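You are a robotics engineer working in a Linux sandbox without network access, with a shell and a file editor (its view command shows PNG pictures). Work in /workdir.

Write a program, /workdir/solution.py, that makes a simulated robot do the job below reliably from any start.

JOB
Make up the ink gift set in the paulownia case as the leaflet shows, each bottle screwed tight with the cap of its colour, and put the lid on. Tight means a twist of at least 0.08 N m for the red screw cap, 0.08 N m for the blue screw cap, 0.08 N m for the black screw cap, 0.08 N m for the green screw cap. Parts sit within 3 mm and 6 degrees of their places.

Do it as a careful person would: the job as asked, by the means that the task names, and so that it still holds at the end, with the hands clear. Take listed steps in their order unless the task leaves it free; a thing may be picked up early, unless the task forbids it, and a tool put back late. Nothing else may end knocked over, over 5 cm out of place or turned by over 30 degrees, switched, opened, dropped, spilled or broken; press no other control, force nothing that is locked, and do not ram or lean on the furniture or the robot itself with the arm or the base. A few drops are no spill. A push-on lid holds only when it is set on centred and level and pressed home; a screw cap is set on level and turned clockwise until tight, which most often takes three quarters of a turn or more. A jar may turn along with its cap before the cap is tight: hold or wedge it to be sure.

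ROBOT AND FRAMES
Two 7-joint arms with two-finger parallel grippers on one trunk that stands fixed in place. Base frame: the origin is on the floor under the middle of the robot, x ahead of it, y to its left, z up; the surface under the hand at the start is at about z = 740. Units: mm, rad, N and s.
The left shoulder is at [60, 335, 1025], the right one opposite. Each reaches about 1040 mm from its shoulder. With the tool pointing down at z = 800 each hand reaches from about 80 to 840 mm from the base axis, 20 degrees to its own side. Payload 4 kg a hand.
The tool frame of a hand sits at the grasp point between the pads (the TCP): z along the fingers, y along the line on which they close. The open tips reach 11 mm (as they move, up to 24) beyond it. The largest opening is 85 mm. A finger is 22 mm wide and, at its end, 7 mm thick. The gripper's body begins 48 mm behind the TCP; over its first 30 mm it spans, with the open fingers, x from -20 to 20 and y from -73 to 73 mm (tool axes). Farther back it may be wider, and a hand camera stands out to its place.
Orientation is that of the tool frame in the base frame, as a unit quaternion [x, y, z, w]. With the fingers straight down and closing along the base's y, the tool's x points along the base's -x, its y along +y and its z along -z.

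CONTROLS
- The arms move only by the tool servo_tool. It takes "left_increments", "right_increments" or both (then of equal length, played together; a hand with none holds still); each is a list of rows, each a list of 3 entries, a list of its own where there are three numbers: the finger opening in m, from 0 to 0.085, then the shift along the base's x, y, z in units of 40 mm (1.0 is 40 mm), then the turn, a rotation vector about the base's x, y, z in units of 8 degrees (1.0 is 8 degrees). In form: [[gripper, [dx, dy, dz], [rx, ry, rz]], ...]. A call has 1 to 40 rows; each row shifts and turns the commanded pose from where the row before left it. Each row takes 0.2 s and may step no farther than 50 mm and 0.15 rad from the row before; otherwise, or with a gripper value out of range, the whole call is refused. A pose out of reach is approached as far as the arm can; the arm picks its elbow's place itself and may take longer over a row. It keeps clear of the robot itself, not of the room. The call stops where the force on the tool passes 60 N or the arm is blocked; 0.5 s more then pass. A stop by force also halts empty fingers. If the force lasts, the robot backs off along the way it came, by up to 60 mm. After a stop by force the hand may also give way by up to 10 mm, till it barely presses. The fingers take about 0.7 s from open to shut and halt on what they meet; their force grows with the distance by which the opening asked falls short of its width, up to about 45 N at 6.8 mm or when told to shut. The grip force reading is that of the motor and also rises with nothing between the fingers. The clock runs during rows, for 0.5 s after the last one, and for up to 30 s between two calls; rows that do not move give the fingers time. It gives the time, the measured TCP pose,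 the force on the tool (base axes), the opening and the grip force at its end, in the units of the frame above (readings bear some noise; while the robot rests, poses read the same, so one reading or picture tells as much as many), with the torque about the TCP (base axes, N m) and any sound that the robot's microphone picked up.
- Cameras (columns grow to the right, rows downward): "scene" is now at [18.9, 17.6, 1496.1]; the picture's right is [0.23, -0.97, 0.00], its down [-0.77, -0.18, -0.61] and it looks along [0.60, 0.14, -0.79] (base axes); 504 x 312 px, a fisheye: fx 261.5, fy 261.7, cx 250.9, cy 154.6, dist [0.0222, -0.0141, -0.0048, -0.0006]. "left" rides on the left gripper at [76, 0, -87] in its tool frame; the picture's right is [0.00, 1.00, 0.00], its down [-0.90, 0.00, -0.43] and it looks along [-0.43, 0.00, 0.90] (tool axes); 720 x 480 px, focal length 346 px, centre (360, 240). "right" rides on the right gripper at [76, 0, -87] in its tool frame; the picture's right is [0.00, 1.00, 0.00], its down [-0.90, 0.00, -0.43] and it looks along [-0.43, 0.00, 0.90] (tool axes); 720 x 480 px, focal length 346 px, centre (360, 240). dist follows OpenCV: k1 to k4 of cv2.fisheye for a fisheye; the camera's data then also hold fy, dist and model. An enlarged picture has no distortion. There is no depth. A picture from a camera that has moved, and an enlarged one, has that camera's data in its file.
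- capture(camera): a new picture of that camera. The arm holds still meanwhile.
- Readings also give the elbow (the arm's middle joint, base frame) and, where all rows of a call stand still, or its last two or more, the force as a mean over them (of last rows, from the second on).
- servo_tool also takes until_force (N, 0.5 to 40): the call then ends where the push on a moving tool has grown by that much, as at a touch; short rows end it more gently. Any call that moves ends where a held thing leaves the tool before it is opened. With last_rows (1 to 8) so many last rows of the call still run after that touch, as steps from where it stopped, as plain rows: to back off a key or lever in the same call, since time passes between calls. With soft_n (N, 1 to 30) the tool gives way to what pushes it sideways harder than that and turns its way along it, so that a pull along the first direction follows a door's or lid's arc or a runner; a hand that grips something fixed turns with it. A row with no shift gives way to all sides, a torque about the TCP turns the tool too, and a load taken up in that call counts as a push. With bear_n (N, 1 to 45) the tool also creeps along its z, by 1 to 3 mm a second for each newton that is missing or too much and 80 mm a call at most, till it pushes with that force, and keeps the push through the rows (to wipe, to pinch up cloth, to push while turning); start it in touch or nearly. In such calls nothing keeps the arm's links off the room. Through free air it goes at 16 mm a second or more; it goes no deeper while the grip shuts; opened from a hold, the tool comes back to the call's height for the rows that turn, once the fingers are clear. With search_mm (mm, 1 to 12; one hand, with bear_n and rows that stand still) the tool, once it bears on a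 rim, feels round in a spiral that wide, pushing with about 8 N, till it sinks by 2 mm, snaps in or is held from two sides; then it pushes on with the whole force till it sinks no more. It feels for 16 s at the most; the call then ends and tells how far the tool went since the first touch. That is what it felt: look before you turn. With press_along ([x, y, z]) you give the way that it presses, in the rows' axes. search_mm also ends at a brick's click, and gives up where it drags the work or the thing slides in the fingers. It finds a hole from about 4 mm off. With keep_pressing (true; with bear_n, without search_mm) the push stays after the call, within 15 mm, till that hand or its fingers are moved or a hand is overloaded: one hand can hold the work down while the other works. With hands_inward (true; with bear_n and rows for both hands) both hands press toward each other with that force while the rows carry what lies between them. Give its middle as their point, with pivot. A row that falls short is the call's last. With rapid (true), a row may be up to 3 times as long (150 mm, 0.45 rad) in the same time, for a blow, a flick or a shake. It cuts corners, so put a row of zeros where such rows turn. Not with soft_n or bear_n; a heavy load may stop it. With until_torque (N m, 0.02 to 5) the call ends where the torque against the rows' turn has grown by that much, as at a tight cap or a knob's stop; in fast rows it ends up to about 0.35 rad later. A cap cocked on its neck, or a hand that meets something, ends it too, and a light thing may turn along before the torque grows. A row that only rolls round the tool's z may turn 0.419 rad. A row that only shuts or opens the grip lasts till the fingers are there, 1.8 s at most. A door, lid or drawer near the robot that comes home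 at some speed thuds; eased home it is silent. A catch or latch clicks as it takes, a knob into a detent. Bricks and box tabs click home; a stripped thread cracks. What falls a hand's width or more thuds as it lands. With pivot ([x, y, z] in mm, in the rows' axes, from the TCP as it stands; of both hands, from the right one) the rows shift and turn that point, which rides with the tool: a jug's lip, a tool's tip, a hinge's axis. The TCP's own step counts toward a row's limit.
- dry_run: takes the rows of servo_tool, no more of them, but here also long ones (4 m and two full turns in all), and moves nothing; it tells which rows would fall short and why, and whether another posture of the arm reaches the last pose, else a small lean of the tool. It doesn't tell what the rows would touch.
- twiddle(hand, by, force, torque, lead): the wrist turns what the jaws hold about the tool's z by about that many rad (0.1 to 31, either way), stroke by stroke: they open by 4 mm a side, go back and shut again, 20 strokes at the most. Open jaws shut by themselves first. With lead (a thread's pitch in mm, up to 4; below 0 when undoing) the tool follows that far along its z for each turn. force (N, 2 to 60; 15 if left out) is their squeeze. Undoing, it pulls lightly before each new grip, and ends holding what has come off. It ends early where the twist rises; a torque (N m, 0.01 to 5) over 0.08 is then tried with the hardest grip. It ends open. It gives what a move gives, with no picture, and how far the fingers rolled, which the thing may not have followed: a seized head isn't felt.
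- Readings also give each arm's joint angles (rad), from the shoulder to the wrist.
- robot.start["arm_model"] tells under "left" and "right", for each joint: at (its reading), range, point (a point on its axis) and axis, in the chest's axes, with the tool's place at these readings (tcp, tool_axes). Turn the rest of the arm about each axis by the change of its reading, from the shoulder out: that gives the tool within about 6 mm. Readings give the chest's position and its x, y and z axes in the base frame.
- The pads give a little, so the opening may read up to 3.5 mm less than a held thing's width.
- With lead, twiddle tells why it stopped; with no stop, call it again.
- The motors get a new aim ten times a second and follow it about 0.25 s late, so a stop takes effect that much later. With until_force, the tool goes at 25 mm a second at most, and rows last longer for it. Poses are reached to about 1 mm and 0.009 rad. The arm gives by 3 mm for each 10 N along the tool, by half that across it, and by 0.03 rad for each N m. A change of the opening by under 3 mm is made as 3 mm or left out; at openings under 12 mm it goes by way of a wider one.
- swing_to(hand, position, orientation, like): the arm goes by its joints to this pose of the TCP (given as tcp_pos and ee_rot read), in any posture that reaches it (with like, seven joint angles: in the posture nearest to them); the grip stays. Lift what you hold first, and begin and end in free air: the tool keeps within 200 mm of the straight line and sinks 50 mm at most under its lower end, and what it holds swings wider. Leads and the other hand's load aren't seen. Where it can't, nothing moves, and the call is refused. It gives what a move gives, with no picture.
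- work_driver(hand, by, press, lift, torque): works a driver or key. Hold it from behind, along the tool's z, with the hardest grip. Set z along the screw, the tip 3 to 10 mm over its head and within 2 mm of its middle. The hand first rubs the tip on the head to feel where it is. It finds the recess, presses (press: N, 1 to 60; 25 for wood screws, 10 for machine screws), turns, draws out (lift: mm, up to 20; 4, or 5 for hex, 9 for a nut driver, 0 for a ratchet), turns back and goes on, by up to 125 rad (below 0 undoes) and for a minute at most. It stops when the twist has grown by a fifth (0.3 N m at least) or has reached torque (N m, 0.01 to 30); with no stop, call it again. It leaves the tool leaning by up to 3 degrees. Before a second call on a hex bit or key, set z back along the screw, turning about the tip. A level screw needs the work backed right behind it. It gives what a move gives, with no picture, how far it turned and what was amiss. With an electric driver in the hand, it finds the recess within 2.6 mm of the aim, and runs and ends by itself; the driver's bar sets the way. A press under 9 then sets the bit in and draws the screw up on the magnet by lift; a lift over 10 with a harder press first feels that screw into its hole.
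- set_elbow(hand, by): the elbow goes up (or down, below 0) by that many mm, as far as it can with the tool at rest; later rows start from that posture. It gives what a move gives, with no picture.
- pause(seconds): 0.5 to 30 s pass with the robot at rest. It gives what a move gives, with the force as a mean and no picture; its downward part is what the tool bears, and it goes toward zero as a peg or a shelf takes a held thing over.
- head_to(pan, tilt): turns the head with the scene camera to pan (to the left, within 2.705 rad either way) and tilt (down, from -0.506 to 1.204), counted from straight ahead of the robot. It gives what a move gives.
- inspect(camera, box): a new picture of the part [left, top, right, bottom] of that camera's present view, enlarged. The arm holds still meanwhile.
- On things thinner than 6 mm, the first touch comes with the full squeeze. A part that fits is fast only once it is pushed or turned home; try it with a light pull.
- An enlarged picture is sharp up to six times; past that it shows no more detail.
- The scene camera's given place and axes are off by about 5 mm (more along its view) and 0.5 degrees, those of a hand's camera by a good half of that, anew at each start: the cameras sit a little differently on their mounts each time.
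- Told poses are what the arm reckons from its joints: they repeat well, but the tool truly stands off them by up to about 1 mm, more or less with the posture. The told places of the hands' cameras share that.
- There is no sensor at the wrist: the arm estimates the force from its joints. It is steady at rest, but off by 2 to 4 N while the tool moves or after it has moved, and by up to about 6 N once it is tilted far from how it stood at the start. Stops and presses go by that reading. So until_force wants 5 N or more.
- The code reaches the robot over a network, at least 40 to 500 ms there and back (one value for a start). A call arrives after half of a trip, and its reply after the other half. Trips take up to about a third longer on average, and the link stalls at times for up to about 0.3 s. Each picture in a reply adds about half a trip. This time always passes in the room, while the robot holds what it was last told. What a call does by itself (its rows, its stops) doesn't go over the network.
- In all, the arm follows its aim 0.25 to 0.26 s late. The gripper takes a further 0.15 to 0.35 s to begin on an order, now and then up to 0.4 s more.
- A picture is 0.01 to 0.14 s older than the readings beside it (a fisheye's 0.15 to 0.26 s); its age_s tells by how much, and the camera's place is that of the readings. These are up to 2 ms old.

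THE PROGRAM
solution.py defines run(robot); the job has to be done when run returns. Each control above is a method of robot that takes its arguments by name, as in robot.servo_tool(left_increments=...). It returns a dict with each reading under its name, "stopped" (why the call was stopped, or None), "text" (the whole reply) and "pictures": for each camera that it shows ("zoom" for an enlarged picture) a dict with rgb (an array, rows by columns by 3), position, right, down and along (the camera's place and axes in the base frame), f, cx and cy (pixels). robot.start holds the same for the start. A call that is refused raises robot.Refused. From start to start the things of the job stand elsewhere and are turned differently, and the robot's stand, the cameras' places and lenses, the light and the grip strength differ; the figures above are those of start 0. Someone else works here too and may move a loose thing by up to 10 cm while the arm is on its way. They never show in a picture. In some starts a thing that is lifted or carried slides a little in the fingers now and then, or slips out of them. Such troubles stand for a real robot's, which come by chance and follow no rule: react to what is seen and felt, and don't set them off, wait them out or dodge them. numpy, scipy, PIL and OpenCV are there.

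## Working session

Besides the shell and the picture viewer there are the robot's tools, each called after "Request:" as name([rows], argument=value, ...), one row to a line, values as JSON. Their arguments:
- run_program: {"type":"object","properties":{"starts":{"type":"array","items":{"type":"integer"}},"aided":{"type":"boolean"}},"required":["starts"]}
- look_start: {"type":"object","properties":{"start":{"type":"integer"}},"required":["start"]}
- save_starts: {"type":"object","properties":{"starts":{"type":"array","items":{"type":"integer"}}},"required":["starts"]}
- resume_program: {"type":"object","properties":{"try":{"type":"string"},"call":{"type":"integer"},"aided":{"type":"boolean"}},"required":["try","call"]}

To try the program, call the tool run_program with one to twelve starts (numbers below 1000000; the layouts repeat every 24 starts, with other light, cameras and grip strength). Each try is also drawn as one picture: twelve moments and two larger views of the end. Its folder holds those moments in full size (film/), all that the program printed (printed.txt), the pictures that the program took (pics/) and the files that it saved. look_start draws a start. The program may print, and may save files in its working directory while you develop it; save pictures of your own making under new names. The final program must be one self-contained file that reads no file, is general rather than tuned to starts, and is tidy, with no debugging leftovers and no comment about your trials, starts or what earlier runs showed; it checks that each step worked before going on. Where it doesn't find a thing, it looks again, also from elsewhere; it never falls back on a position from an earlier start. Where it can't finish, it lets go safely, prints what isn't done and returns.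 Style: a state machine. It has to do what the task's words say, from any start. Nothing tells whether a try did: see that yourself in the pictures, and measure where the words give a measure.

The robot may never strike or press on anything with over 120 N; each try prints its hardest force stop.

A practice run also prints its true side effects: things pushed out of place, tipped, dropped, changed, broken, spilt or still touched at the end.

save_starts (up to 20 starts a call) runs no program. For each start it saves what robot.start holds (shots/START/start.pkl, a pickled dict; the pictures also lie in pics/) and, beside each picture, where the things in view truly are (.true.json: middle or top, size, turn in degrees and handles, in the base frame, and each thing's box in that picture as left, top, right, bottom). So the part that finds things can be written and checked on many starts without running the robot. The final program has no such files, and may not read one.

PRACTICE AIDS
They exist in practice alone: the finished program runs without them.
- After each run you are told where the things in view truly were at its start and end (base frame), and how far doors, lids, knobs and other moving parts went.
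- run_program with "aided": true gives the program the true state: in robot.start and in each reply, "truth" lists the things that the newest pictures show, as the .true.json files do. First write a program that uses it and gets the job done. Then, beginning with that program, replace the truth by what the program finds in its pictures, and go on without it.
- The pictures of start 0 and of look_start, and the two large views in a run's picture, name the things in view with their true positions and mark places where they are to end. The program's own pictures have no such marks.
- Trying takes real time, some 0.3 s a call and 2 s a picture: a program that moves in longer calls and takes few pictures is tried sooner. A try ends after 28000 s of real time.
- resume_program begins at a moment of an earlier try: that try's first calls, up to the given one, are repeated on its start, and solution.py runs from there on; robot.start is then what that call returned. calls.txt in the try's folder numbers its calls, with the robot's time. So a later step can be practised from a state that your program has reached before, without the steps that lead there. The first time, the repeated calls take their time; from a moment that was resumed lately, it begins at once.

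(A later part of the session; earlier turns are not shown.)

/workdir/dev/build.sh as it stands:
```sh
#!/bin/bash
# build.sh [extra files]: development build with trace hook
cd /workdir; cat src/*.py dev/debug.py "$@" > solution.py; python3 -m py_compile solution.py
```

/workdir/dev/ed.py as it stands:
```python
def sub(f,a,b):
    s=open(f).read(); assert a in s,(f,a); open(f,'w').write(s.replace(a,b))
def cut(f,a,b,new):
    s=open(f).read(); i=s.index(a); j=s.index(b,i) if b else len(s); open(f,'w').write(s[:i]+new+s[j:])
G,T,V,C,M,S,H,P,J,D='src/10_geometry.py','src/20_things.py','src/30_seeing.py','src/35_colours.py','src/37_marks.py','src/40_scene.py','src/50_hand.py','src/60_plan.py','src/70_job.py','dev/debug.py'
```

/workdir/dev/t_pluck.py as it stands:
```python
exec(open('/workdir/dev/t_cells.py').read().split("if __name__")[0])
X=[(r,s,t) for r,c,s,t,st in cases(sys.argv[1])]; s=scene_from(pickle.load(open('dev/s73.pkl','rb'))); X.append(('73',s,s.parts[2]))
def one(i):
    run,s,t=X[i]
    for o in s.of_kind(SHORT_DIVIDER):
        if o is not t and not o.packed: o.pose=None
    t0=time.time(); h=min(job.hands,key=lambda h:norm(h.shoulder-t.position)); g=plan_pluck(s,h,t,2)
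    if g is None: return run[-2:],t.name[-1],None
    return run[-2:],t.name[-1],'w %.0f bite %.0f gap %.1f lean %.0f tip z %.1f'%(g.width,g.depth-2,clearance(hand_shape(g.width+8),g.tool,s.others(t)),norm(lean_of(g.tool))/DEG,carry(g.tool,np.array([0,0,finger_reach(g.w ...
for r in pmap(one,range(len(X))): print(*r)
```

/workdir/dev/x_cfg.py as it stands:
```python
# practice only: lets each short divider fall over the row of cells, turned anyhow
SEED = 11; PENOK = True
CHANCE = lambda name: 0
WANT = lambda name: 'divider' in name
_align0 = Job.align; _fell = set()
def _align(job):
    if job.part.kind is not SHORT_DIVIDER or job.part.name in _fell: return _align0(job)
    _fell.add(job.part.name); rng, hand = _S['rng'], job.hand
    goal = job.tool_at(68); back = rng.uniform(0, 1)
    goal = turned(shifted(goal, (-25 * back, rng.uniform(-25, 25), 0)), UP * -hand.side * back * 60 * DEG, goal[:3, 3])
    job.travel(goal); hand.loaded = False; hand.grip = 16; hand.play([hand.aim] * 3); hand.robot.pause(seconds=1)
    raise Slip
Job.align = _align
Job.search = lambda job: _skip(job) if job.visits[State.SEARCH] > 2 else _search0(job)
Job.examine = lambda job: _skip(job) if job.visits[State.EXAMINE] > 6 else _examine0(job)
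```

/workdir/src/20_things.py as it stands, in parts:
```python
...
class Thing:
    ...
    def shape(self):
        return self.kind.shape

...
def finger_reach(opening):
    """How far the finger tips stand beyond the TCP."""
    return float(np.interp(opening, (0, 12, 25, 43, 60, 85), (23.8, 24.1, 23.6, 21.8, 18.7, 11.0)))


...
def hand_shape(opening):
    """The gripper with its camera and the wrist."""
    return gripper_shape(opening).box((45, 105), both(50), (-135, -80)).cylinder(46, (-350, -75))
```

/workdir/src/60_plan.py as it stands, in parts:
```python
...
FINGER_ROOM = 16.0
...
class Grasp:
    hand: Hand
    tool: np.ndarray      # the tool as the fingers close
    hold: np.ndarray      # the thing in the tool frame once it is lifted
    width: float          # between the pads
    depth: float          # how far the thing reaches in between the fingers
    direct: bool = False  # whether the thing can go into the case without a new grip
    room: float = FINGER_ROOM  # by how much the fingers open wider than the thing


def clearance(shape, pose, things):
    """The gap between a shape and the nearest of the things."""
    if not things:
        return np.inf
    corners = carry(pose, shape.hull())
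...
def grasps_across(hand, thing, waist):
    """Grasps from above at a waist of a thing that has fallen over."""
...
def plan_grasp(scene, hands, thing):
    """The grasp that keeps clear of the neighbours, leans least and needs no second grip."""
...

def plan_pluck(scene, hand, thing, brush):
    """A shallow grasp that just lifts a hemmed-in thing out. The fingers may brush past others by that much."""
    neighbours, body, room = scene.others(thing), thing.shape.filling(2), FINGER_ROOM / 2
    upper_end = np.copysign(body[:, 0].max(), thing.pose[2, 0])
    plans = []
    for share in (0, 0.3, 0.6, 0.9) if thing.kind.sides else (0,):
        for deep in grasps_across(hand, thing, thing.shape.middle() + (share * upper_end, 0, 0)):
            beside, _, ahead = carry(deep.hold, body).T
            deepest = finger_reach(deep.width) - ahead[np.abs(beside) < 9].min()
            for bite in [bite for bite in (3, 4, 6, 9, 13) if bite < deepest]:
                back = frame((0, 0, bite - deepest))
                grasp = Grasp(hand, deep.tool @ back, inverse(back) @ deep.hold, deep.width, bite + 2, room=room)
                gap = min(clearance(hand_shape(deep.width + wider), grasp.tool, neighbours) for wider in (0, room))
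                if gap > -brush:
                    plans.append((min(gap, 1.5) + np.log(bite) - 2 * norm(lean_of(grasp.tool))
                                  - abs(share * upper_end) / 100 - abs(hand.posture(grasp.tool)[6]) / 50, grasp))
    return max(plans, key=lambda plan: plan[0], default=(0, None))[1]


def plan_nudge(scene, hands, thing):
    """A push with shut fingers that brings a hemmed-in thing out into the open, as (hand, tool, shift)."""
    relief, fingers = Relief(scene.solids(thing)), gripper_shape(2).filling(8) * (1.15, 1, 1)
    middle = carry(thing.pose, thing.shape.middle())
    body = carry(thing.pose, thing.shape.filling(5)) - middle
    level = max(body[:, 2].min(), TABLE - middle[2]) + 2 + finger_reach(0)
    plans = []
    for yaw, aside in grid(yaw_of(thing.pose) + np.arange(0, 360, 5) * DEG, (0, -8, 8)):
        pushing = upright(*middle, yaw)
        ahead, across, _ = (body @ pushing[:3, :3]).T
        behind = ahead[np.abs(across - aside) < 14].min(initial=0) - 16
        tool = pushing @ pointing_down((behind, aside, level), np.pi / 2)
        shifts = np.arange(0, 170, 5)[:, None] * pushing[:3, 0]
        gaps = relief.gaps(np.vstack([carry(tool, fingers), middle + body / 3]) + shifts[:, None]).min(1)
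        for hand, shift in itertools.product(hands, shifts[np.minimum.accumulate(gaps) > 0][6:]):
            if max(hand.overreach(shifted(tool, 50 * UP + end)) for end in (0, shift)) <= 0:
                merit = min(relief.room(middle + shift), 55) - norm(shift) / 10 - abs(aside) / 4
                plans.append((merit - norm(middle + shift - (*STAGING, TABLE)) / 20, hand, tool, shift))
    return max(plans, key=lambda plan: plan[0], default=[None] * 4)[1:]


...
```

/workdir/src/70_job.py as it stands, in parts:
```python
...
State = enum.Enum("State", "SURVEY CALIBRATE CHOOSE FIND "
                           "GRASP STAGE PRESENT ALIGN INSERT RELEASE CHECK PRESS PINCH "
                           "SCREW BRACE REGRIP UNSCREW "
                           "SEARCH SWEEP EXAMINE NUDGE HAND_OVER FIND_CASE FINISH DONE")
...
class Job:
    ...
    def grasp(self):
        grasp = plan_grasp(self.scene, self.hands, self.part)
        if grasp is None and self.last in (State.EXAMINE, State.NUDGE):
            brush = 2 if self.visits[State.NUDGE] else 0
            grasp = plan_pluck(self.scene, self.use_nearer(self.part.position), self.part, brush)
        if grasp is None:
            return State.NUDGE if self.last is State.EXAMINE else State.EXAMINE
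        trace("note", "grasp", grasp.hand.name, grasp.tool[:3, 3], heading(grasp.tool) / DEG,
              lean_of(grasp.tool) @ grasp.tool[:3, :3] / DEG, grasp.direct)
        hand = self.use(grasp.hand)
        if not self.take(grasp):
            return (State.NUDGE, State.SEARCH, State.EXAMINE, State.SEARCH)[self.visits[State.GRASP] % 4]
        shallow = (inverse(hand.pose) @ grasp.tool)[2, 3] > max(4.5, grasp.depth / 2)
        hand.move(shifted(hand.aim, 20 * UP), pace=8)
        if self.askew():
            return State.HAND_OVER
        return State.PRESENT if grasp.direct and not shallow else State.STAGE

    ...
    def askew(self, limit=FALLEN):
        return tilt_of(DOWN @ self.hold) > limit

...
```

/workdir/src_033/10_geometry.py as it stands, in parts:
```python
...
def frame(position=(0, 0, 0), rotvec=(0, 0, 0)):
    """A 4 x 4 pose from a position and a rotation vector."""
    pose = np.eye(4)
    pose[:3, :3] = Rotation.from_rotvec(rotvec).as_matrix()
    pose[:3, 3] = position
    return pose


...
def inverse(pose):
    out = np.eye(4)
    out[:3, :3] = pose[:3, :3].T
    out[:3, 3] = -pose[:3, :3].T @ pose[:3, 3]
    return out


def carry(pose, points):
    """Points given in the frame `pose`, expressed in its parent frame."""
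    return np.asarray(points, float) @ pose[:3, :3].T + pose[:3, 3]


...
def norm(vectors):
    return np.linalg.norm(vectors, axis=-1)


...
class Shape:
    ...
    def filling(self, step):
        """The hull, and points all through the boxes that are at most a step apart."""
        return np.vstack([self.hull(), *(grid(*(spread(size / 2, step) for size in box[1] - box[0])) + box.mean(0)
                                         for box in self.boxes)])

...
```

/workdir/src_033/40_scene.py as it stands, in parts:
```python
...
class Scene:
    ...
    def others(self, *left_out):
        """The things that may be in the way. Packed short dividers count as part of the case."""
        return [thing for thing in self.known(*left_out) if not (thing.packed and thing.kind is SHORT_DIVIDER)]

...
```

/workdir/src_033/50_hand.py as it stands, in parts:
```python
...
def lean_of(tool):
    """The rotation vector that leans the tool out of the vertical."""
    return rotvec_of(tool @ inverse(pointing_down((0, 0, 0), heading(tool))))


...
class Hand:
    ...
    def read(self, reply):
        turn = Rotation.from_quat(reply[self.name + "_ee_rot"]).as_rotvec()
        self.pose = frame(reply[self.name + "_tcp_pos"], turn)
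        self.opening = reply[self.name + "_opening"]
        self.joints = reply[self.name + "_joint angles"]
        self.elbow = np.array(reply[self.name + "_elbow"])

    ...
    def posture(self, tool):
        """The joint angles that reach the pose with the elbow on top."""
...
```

```bash
cd /workdir; export OMP_NUM_THREADS=1 OPENBLAS_NUM_THREADS=1; python3 - <<'E'
exec(open('dev/ed.py').read())
cut(P,'def plan_pluck(','def plan_nudge(','''def plan_pluck(scene, hand, thing, brush):
    """A shallow grasp that just lifts a hemmed-in thing out. The fingers may brush past others by that much.

    It aims a little deeper than there is room, so that the tips come to rest on what is in their way.
    """
    neighbours, room, plans = scene.others(thing), FINGER_ROOM / 2, []
    body, middle = thing.shape.filling(2), thing.shape.middle()
    upper_end = np.copysign(0.9 * body[:, 0].max(), thing.pose[2, 0])
    for along in np.linspace(0, upper_end, 4 if thing.kind.sides else 1):
        for deep in grasps_across(hand, thing, middle + (along, 0, 0)):
            if abs(carry(deep.hold, middle)[1]) > 1:
                continue
            beside, _, ahead = carry(deep.hold, body).T
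            deep.depth, deep.room = finger_reach(deep.width) - ahead[np.abs(beside) < 9].min(), room
            awkward = 2 * norm(lean_of(deep.tool)) + abs(along) / 100 + abs(hand.posture(deep.tool)[6]) / 50
            for bite in (3, 4, 6, 9, 13):
                grasp = deep.no_deeper_than(bite)
                gap = min(clearance(hand_shape(deep.width + wider), grasp.tool, neighbours) for wider in (0, room))
                if gap > -brush and grasp.depth > 2:
                    plans.append((min(gap, 1.5) + np.log(grasp.depth) - awkward, deep.no_deeper_than(bite + 4)))
    return max(plans, key=lambda plan: plan[0], default=(0, None))[1]


''')
sub(P,'''    room: float = FINGER_ROOM  # by how much the fingers open wider than the thing
''','''    room: float = FINGER_ROOM  # by how much the fingers open wider than the thing

    def no_deeper_than(self, depth):
        back = frame((0, 0, min(depth - self.depth, 0)))
        return dataclasses.replace(self, tool=self.tool @ back, hold=inverse(back) @ self.hold,
                                   depth=min(depth, self.depth))
''')
sub(J,'''        grasp = plan_grasp(self.scene, self.hands, self.part)
        if grasp is None and self.last''','''        grasp = firm = plan_grasp(self.scene, self.hands, self.part)
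        if firm is None and self.last''')
sub(J,'''        if self.askew():
            return State.HAND_OVER
        return State.PRESENT if grasp.direct''','''        if firm and self.askew():
            return State.HAND_OVER
        return State.PRESENT if grasp.direct''')
sub('dev/t_pluck.py','g.depth-2','g.depth')
E
python3 dev/t_pluck.py 034 | cut -c1-60 | paste - - ; dev/build.sh dev/x_drop.py dev/x_cfg.py
```

```text
24 2 None	24 4 w 5 bite 17 gap 1.7 lean 27 tip z 39.7 6 s
25 1 w 30 bite 7 gap -1.0 lean 0 tip z 34.2 6 s	25 2 w 30 bite 17 gap 3.6 lean 0 tip z 17.2 6 s
25 4 w 30 bite 8 gap -1.2 lean 0 tip z 32.6 6 s	26 2 w 5 bite 17 gap 7.9 lean 0 tip z 35.7 13 s
26 3 w 30 bite 13 gap -1.5 lean 0 tip z 32.7 6 s	26 4 w 30 bite 8 gap -0.7 lean 0 tip z 33.6 6 s
27 4 w 30 bite 7 gap -1.8 lean 0 tip z 32.4 6 s	28 1 w 30 bite 10 gap 1.1 lean 21 tip z 28.5 6 s
28 2 w 30 bite 7 gap -2.9 lean 18 tip z 27.7 6 s	28 3 w 30 bite 13 gap -1.0 lean 0 tip z 12.9 6 s
28 4 w 30 bite 7 gap -2.4 lean 0 tip z 32.8 6 s	29 1 w 30 bite 8 gap -1.5 lean 0 tip z 33.7 6 s
29 2 None	29 4 w 30 bite 7 gap -1.7 lean 0 tip z 32.5 6 s
73 2 w 5 bite 17 gap -0.2 lean 15 tip z 17.6 8 s	
```

Request:
run_program(starts=[25,26,28,29], aided=true)

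```text
start 25: the program ran to its end; ended at 2011 s after 741 calls; force stops 0; side effects: none; picture: runs/035_start25/film.png
truly, at the start (base frame, mm): long divider middle [728.0, 176.0, 763.0], turned -92.0 degrees; short divider middle [687.0, 268.0, 763.0], turned -2.0 degrees; short divider middle [685.0, 208.0, 763.0], turned -2.0 degrees; short divider middle [683.0, 148.0, 763.0], turned -2.0 degrees; short divider middle [681.0, 88.0, 763.0], turned -2.0 degrees; square red ink bottle middle [509.0, 182.0, 765.0], turned 111.0 degrees; square blue ink bottle middle [573.0, 325.0, 765.0], turned 19.0 degrees; square black ink bottle middle [433.0, 422.0, 765.0], turned -115.0 degrees; square green ink bottle middle [692.0, 401.0, 765.0], turned 130.0 degrees; porcelain rinse cup middle [369.0, -119.0, 764.0], turned -15.0 degrees; flocked pen bed middle [581.0, -364.0, 752.0], turned -88.0 degrees; gift glass pen middle [680.0, -150.0, 757.0], turned -79.0 degrees; paulownia case lid middle [728.0, -389.0, 766.0], turned -70.0 degrees; red screw cap middle [428.0, -61.0, 748.0], turned -61.0 degrees; blue screw cap middle [465.0, -275.0, 748.0], turned -73.0 degrees; black screw cap middle [474.0, -418.0, 748.0], turned 140.0 degrees
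truly, at the end (base frame, mm): long divider middle [554.0, -53.0, 760.0], turned -90.0 degrees; short divider middle [413.0, 21.0, 764.0], turned -93.0 degrees; short divider middle [529.0, -28.0, 760.0], turned -180.0 degrees; short divider middle [413.0, -116.0, 742.0], turned -118.0 degrees; short divider middle [529.0, -113.0, 747.0], turned -98.0 degrees; square red ink bottle middle [509.0, 182.0, 765.0], turned 111.0 degrees; square blue ink bottle middle [573.0, 325.0, 765.0], turned 19.0 degrees; square black ink bottle middle [433.0, 422.0, 765.0], turned -115.0 degrees; square green ink bottle middle [692.0, 401.0, 765.0], turned 130.0 degrees; porcelain rinse cup middle [369.0, -119.0, 764.0], turned -15.0 degrees; flocked pen bed middle [581.0, -364.0, 752.0], turned -88.0 degrees; gift glass pen middle [680.0, -150.0, 757.0], turned -79.0 degrees; paulownia case lid middle [728.0, -389.0, 766.0], turned -70.0 degrees; red screw cap middle [428.0, -61.0, 748.0], turned -61.0 degrees; blue screw cap middle [465.0, -275.0, 748.0], turned -73.0 degrees; black screw cap middle [474.0, -418.0, 748.0], turned 140.0 degrees
The short divider 1 slipped out of the fingers during ALIGN.
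The short divider 2 slipped out of the fingers during ALIGN.
The short divider 3 slipped out of the fingers during ALIGN.
The short divider 3 isn't seen where it was expected.
The short divider 3 isn't seen where it was expected.
The short divider 4 slipped out of the fingers during ALIGN.
The short divider 4 isn't seen where it was expected.
The short divider 4 isn't seen where it was expected.
Not done: short divider 1, short divider 3, short divider 4, pen bed, pen, red bottle, blue bottle, black bottle, green bottle, red cap, blue cap, black cap, green cap, cup, lid

start 26: the program ran to its end; ended at 1031 s after 506 calls; force stops 0; side effects: none; picture: runs/035_start26/film.png
truly, at the start (base frame, mm): long divider middle [683.0, 353.0, 763.0], turned -82.0 degrees; short divider middle [627.0, 436.0, 763.0], turned 8.0 degrees; short divider middle [635.0, 376.0, 763.0], turned 8.0 degrees; short divider middle [644.0, 317.0, 763.0], turned 8.0 degrees; short divider middle [652.0, 257.0, 763.0], turned 8.0 degrees; square red ink bottle middle [420.0, -70.0, 765.0], turned 100.0 degrees; square blue ink bottle middle [422.0, 357.0, 765.0], turned 86.0 degrees; square black ink bottle middle [513.0, 544.0, 765.0], turned -130.0 degrees; square green ink bottle middle [525.0, 421.0, 765.0], turned -3.0 degrees; porcelain rinse cup middle [748.0, -45.0, 764.0], turned 109.0 degrees; flocked pen bed middle [432.0, -192.0, 752.0], turned 165.0 degrees; gift glass pen middle [696.0, 86.0, 757.0], turned -96.0 degrees; paulownia case lid middle [770.0, -347.0, 766.0], turned -16.0 degrees; red screw cap middle [381.0, -363.0, 748.0], turned -21.0 degrees; blue screw cap middle [599.0, -121.0, 748.0], turned -126.0 degrees; black screw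 cap middle [423.0, -273.0, 748.0], turned 47.0 degrees
truly, at the end (base frame, mm): long divider middle [550.0, 50.0, 760.0], turned -91.0 degrees; short divider middle [526.0, 123.0, 760.0], turned 0.0 degrees; short divider middle [526.0, 74.0, 760.0], turned 180.0 degrees; short divider middle [525.0, 25.0, 760.0], turned 0.0 degrees; short divider middle [524.0, -24.0, 760.0], turned 0.0 degrees; square red ink bottle middle [420.0, -70.0, 765.0], turned 100.0 degrees; square blue ink bottle middle [422.0, 357.0, 765.0], turned 86.0 degrees; square black ink bottle middle [513.0, 544.0, 765.0], turned -130.0 degrees; square green ink bottle middle [525.0, 421.0, 765.0], turned -3.0 degrees; porcelain rinse cup middle [748.0, -45.0, 764.0], turned 109.0 degrees; flocked pen bed middle [432.0, -192.0, 752.0], turned 165.0 degrees; gift glass pen middle [696.0, 86.0, 757.0], turned -96.0 degrees; paulownia case lid middle [770.0, -347.0, 766.0], turned -16.0 degrees; red screw cap middle [381.0, -363.0, 748.0], turned -21.0 degrees; blue screw cap middle [599.0, -121.0, 748.0], turned -126.0 degrees; black screw cap middle [423.0, -273.0, 748.0], turned 47.0 degrees
The short divider 1 slipped out of the fingers during ALIGN.
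The short divider 2 slipped out of the fingers during ALIGN.
The short divider 3 slipped out of the fingers during ALIGN.
The short divider 4 slipped out of the fingers during ALIGN.
Not done: pen bed, pen, red bottle, blue bottle, black bottle, green bottle, red cap, blue cap, black cap, green cap, cup, lid

start 28: the program ran to its end; ended at 2012 s after 764 calls; force stops 0; side effects: none; picture: runs/035_start28/film.png
truly, at the start (base frame, mm): long divider middle [737.0, 286.0, 763.0], turned -77.0 degrees; short divider middle [674.0, 364.0, 763.0], turned 13.0 degrees; short divider middle [687.0, 305.0, 763.0], turned 13.0 degrees; short divider middle [700.0, 247.0, 763.0], turned 13.0 degrees; short divider middle [714.0, 188.0, 763.0], turned 13.0 degrees; square red ink bottle middle [413.0, -111.0, 765.0], turned 156.0 degrees; square blue ink bottle middle [301.0, 266.0, 765.0], turned 81.0 degrees; square black ink bottle middle [497.0, 355.0, 765.0], turned 74.0 degrees; square green ink bottle middle [539.0, 505.0, 765.0], turned 30.0 degrees; porcelain rinse cup middle [535.0, -367.0, 764.0], turned 108.0 degrees; flocked pen bed middle [634.0, -455.0, 752.0], turned -3.0 degrees; gift glass pen middle [642.0, -36.0, 757.0], turned -86.0 degrees; paulownia case lid middle [728.0, -346.0, 766.0], turned -2.0 degrees; red screw cap middle [497.0, -286.0, 748.0], turned -9.0 degrees; blue screw cap middle [723.0, -17.0, 748.0], turned 25.0 degrees; black screw cap middle [434.0, -494.0, 748.0], turned 148.0 degrees
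truly, at the end (base frame, mm): long divider middle [560.0, -53.0, 760.0], turned -90.0 degrees; short divider middle [421.0, 12.0, 764.0], turned 127.0 degrees; short divider middle [535.0, -77.0, 760.0], turned -1.0 degrees; short divider middle [356.0, -13.0, 764.0], turned 153.0 degrees; square red ink bottle middle [413.0, -111.0, 765.0], turned 156.0 degrees; square blue ink bottle middle [301.0, 266.0, 765.0], turned 81.0 degrees; square black ink bottle middle [497.0, 355.0, 765.0], turned 74.0 degrees; square green ink bottle middle [539.0, 505.0, 765.0], turned 30.0 degrees; porcelain rinse cup middle [535.0, -367.0, 764.0], turned 108.0 degrees; flocked pen bed middle [634.0, -455.0, 752.0], turned -3.0 degrees; gift glass pen middle [642.0, -36.0, 757.0], turned -86.0 degrees; paulownia case lid middle [728.0, -346.0, 766.0], turned -2.0 degrees; red screw cap middle [497.0, -286.0, 748.0], turned -9.0 degrees; blue screw cap middle [723.0, -17.0, 748.0], turned 25.0 degrees; black screw cap middle [434.0, -494.0, 748.0], turned 148.0 degrees; green screw cap middle [381.0, -216.0, 748.0], turned -62.0 degrees
The short divider 1 slipped out of the fingers during ALIGN.
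The short divider 2 slipped out of the fingers during ALIGN.
The short divider 3 slipped out of the fingers during ALIGN.
The short divider 4 slipped out of the fingers during ALIGN.
Not done: short divider 1, short divider 4, pen bed, pen, red bottle, blue bottle, black bottle, green bottle, red cap, blue cap, black cap, green cap, cup, lid

start 29: the program ran to its end; ended at 1710 s after 729 calls; force stops 0; side effects: none; picture: runs/035_start29/film.png
truly, at the start (base frame, mm): long divider middle [714.0, 395.0, 763.0], turned -95.0 degrees; short divider middle [678.0, 489.0, 763.0], turned -5.0 degrees; short divider middle [672.0, 429.0, 763.0], turned -5.0 degrees; short divider middle [667.0, 369.0, 763.0], turned -5.0 degrees; short divider middle [662.0, 309.0, 763.0], turned -5.0 degrees; square red ink bottle middle [439.0, 92.0, 765.0], turned 157.0 degrees; square blue ink bottle middle [759.0, 73.0, 765.0], turned -60.0 degrees; square black ink bottle middle [564.0, 325.0, 765.0], turned -66.0 degrees; square green ink bottle middle [526.0, 411.0, 765.0], turned -169.0 degrees; porcelain rinse cup middle [304.0, 18.0, 764.0], turned -47.0 degrees; flocked pen bed middle [442.0, -216.0, 752.0], turned -151.0 degrees; gift glass pen middle [682.0, 69.0, 757.0], turned -88.0 degrees; paulownia case lid middle [778.0, -240.0, 766.0], turned -15.0 degrees; red screw cap middle [440.0, -371.0, 748.0], turned 154.0 degrees; blue screw cap middle [690.0, -66.0, 748.0], turned -81.0 degrees; black screw cap middle [559.0, -83.0, 748.0], turned 85.0 degrees
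truly, at the end (base frame, mm): long divider middle [557.0, 98.0, 760.0], turned -90.0 degrees; short divider middle [345.0, -81.0, 742.0], turned -121.0 degrees; short divider middle [532.0, 123.0, 760.0], turned 0.0 degrees; short divider middle [532.0, 74.0, 760.0], turned -180.0 degrees; short divider middle [534.0, 12.0, 747.0], turned 81.0 degrees; square red ink bottle middle [439.0, 92.0, 765.0], turned 157.0 degrees; square blue ink bottle middle [759.0, 73.0, 765.0], turned -60.0 degrees; square black ink bottle middle [564.0, 325.0, 765.0], turned -66.0 degrees; square green ink bottle middle [526.0, 411.0, 765.0], turned -169.0 degrees; porcelain rinse cup middle [304.0, 18.0, 764.0], turned -47.0 degrees; flocked pen bed middle [442.0, -216.0, 752.0], turned -151.0 degrees; gift glass pen middle [682.0, 69.0, 757.0], turned -88.0 degrees; paulownia case lid middle [778.0, -240.0, 766.0], turned -15.0 degrees; red screw cap middle [440.0, -371.0, 748.0], turned 154.0 degrees; blue screw cap middle [690.0, -66.0, 748.0], turned -81.0 degrees; black screw cap middle [559.0, -83.0, 748.0], turned 85.0 degrees
The short divider 1 slipped out of the fingers during ALIGN.
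The short divider 1 isn't seen where it was expected.
The short divider 1 isn't seen where it was expected.
The short divider 2 slipped out of the fingers during PRESENT.
The short divider 2 slipped out of the fingers during ALIGN.
The short divider 3 slipped out of the fingers during ALIGN.
The short divider 4 slipped out of the fingers during ALIGN.
The short divider 4 isn't seen where it was expected.
The short divider 4 isn't seen where it was expected.
Not done: short divider 1, short divider 4, pen bed, pen, red bottle, blue bottle, black bottle, green bottle, red cap, blue cap, black cap, green cap, cup, lid
```

```bash
cd /workdir; export OMP_NUM_THREADS=1 OPENBLAS_NUM_THREADS=1; ls; ls src dev; wc -l src/*.py; python3 dev/cells.py 035 8 | cut -c1-400
```

```text
__pycache__
dev
final_025.py
final_031.py
final_033.py
pics
runs
shots
solution.py
src
src_017
src_019
src_022
src_023
src_024
src_025
src_031
src_033
start0
view
dev:
_resume.py
base_explore.py
before_lid.py
build.sh
cells.py
debug.py
ed.py
exposes.pkl
exrec.py
feet.pkl
final.py
fitcase.py
fitgen.py
fix1.npy
flow.py
hard.txt
hard2.txt
layout.py
lg.sh
lib.py
mont.py
montage0.py
pens.py
pens.txt
reach.py
replay.py
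resume.sh
s73.pkl
stats.py
sum.sh
t2.py
t3.py
t_73.py
t_anchor.py
t_bed.py
t_bed2.py
t_bed3.py
t_cal.py
t_cells.py
t_creep.py
t_dims.py
t_ends.py
t_exam.py
t_fk.py
t_foot.py
t_foot0.py
t_foot2.py
t_gain.py
t_glint.py
t_label.py
t_leaf.py
t_lid.py
t_nudge.py
t_over.py
t_pen.py
t_pen2.py
t_pen3.py
t_pen4.py
t_pen5.py
t_plan.py
t_plan24.py
t_pluck.py
t_refine.py
t_search.py
t_seat.py
t_short.py
t_show.py
t_slide.py
t_spark.py
t_survey.py
t_tight.py
t_tones.py
t_track.py
topview.py
track.pkl
v0.py
x_cfg.py
x_drop.py
x_elbow.py
x_screw.py
x_screw2.py
x_stop.py
x_swing.py
x_until_cup.py

src:
00_head.py
10_geometry.py
20_things.py
30_seeing.py
35_colours.py
37_marks.py
40_scene.py
50_hand.py
60_plan.py
70_job.py
    10 src/00_head.py
   204 src/10_geometry.py
   195 src/20_things.py
   201 src/30_seeing.py
   277 src/35_colours.py
    66 src/37_marks.py
   173 src/40_scene.py
   258 src/50_hand.py
   234 src/60_plan.py
   664 src/70_job.py
  2282 total
start25 1 FAIL  |E@116 0.83 tilt 87 T:[1.65 -0.57 -0.64] g got(-0) S |E@147 0.76 tilt 90 T:[-0.34 -0.42 -0.72] g got(-0) S |E@176 0.75 tilt 90 T:[0.18 -0.41 -0.53] g got(-0) S |E@206 0.84 tilt 90 T:[-0.53 -0.02 -0.78] g got(-0) S |E@235 0.75 tilt 90 T:[-0.67 -0.25 -0.72] g got(-0) S |E@264 0.76 tilt 90 T:[0.11 -0.59 -0.09] g got(-0) S |E@293 SKIPPED
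start25 2 ok  |E@314 0.84 tilt 87 T:[-0.82 -0.04 -0.77] N g got(1) S |E@352 0.89 tilt 90 T:[0.17 -0.63 -0.14] g got(0) H got(0) I C
start25 3 FAIL  |E@445 0.89 tilt 91 T:[-0.18 -0.14 -0.23] g x(open 56 short 0) |E@474 0.85 tilt 91 T:[-0.24 0.19 0.29] g x(open 56 short 0) SEARCH f g N g SEARCH |E@525 0.60 tilt 171 T:[47.6 103.1 -0.42] g x(open 0 short -0) |E@549 0.63 tilt 167 T:[49.7 112.5 6.55] g x(open 0 short -0) SEARCH SKIPPED
start25 4 FAIL  |E@596 0.96 tilt 90 T:[-0.25 -0.24 -0.30] g x(open 56 short 0) |E@627 0.89 tilt 91 T:[-0.31 0.14 -0.01] g x(open 56 short 0) SEARCH f g N g SEARCH |E@684 0.95 tilt 90 T:[-0.33 -0.27 -0.25] g x(open 56 short -0) |E@712 0.88 tilt 91 T:[-0.34 0.16 -0.06] g x(open 56 short 0) SEARCH SKIPPED
start26 1 ok  |E@118 0.85 tilt 146 T:[-0.25 -0.17 -1.58] g got(0) I C
start26 2 ok  |E@197 0.87 tilt 90 T:[-1.08 -0.42 -0.95] g got(2) S |E@226 0.89 tilt 89 T:[-0.85 -0.43 -0.53] g got(1) H got(-0) I C
start26 3 ok  |E@324 0.86 tilt 92 T:[-0.37 -0.10 -0.97] g got(2) S |E@353 0.85 tilt 92 T:[-0.22 0.04 -0.40] g got(1) H got(-0) I C
start26 4 ok  |E@448 0.77 tilt 145 T:[0.77 0.87 -0.83] g got(0) I C
start28 1 FAIL  |E@117 0.92 tilt 90 T:[0.68 1.69 0.18] g got(1) S |E@146 0.86 tilt 89 T:[0.31 1.72 0.43] g got(0) S |E@179 0.76 tilt 90 T:[0.59 0.22 -0.29] g got(0) S |E@213 0.85 tilt 90 T:[0.38 1.73 0.20] g got(0) S |E@245 0.91 tilt 90 T:[0.54 1.79 -0.17] g got(1) S |E@278 0.65 tilt 90 T:[0.73 -0.03 -0.36] g got(0) S |E@311 SKIPPED
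start28 2 ok  |E@335 0.74 tilt 89 T:[0.88 0.18 -0.58] g got(0) H got(0) I C
start28 3 ok  |E@437 0.78 tilt 90 T:[1.15 -0.19 -1.03] g got(3) S |E@473 0.94 tilt 90 T:[0.71 2.25 0.35] g got(1) H got(0) I C
start28 4 FAIL  |E@574 0.72 tilt 90 T:[0.50 -0.20 -0.08] g got(0) S |E@606 0.74 tilt 90 T:[1.17 0.63 -0.02] g got(0) S |E@636 0.81 tilt 90 T:[1.42 0.25 -0.89] g got(0) S |E@667 0.82 tilt 90 T:[1.37 -0.08 -0.79] g got(0) S |E@698 0.81 tilt 90 T:[1.42 0.20 -0.38] g got(0) S |E@729 0.78 tilt 90 T:[0.76 0.22 -0.04] g got(-0) S |E@760 SKIPPED
start29 1 FAIL  |E@117 0.83 tilt 90 T:[-0.03 -0.70 -1.09] g got(2) S |E@148 0.84 tilt 91 T:[0.08 -0.30 -1.15] g SEARCH f g N g SEARCH |E@205 0.57 tilt 168 T:[47.3 14.1 -2.29] g |E@227 0.55 tilt 173 T:[48.9 53.1 12.2] g x(open 0 short 0) SEARCH SKIPPED
start29 2 ok  |E@265 0.85 tilt 1 T:[0.10 -0.11 -0.56] g got(-1) SLIP |E@298 0.76 tilt 92 T:[0.10 -0.13 -1.57] g got(-0) S |E@329 0.84 tilt 90 T:[-0.15 -0.19 -1.02] g got(6) H got(0) I C
start29 3 ok  |E@428 0.90 tilt 64 T:[0.36 -0.59 -0.66] g got(0) S |E@458 0.87 tilt 105 T:[-0.22 -0.07 -1.57] g got(2) H got(0) S |E@514 0.84 tilt 91 T:[0.45 -0.26 -0.91] g x(open 66 short 4) N pushed |E@558 0.95 tilt 80 T:[-0.16 -0.51 -0.67] g got(2) H got(0) I C
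start29 4 FAIL  |E@658 0.98 tilt 91 T:[0.26 -0.93 -0.53] N |E@674 0.91 tilt 93 T:[0.57 -0.85 -0.62] N SEARCH f SEARCH |E@710 0.95 tilt 92 T:[0.35 -0.63 -0.61] N SEARCH SKIPPED
```

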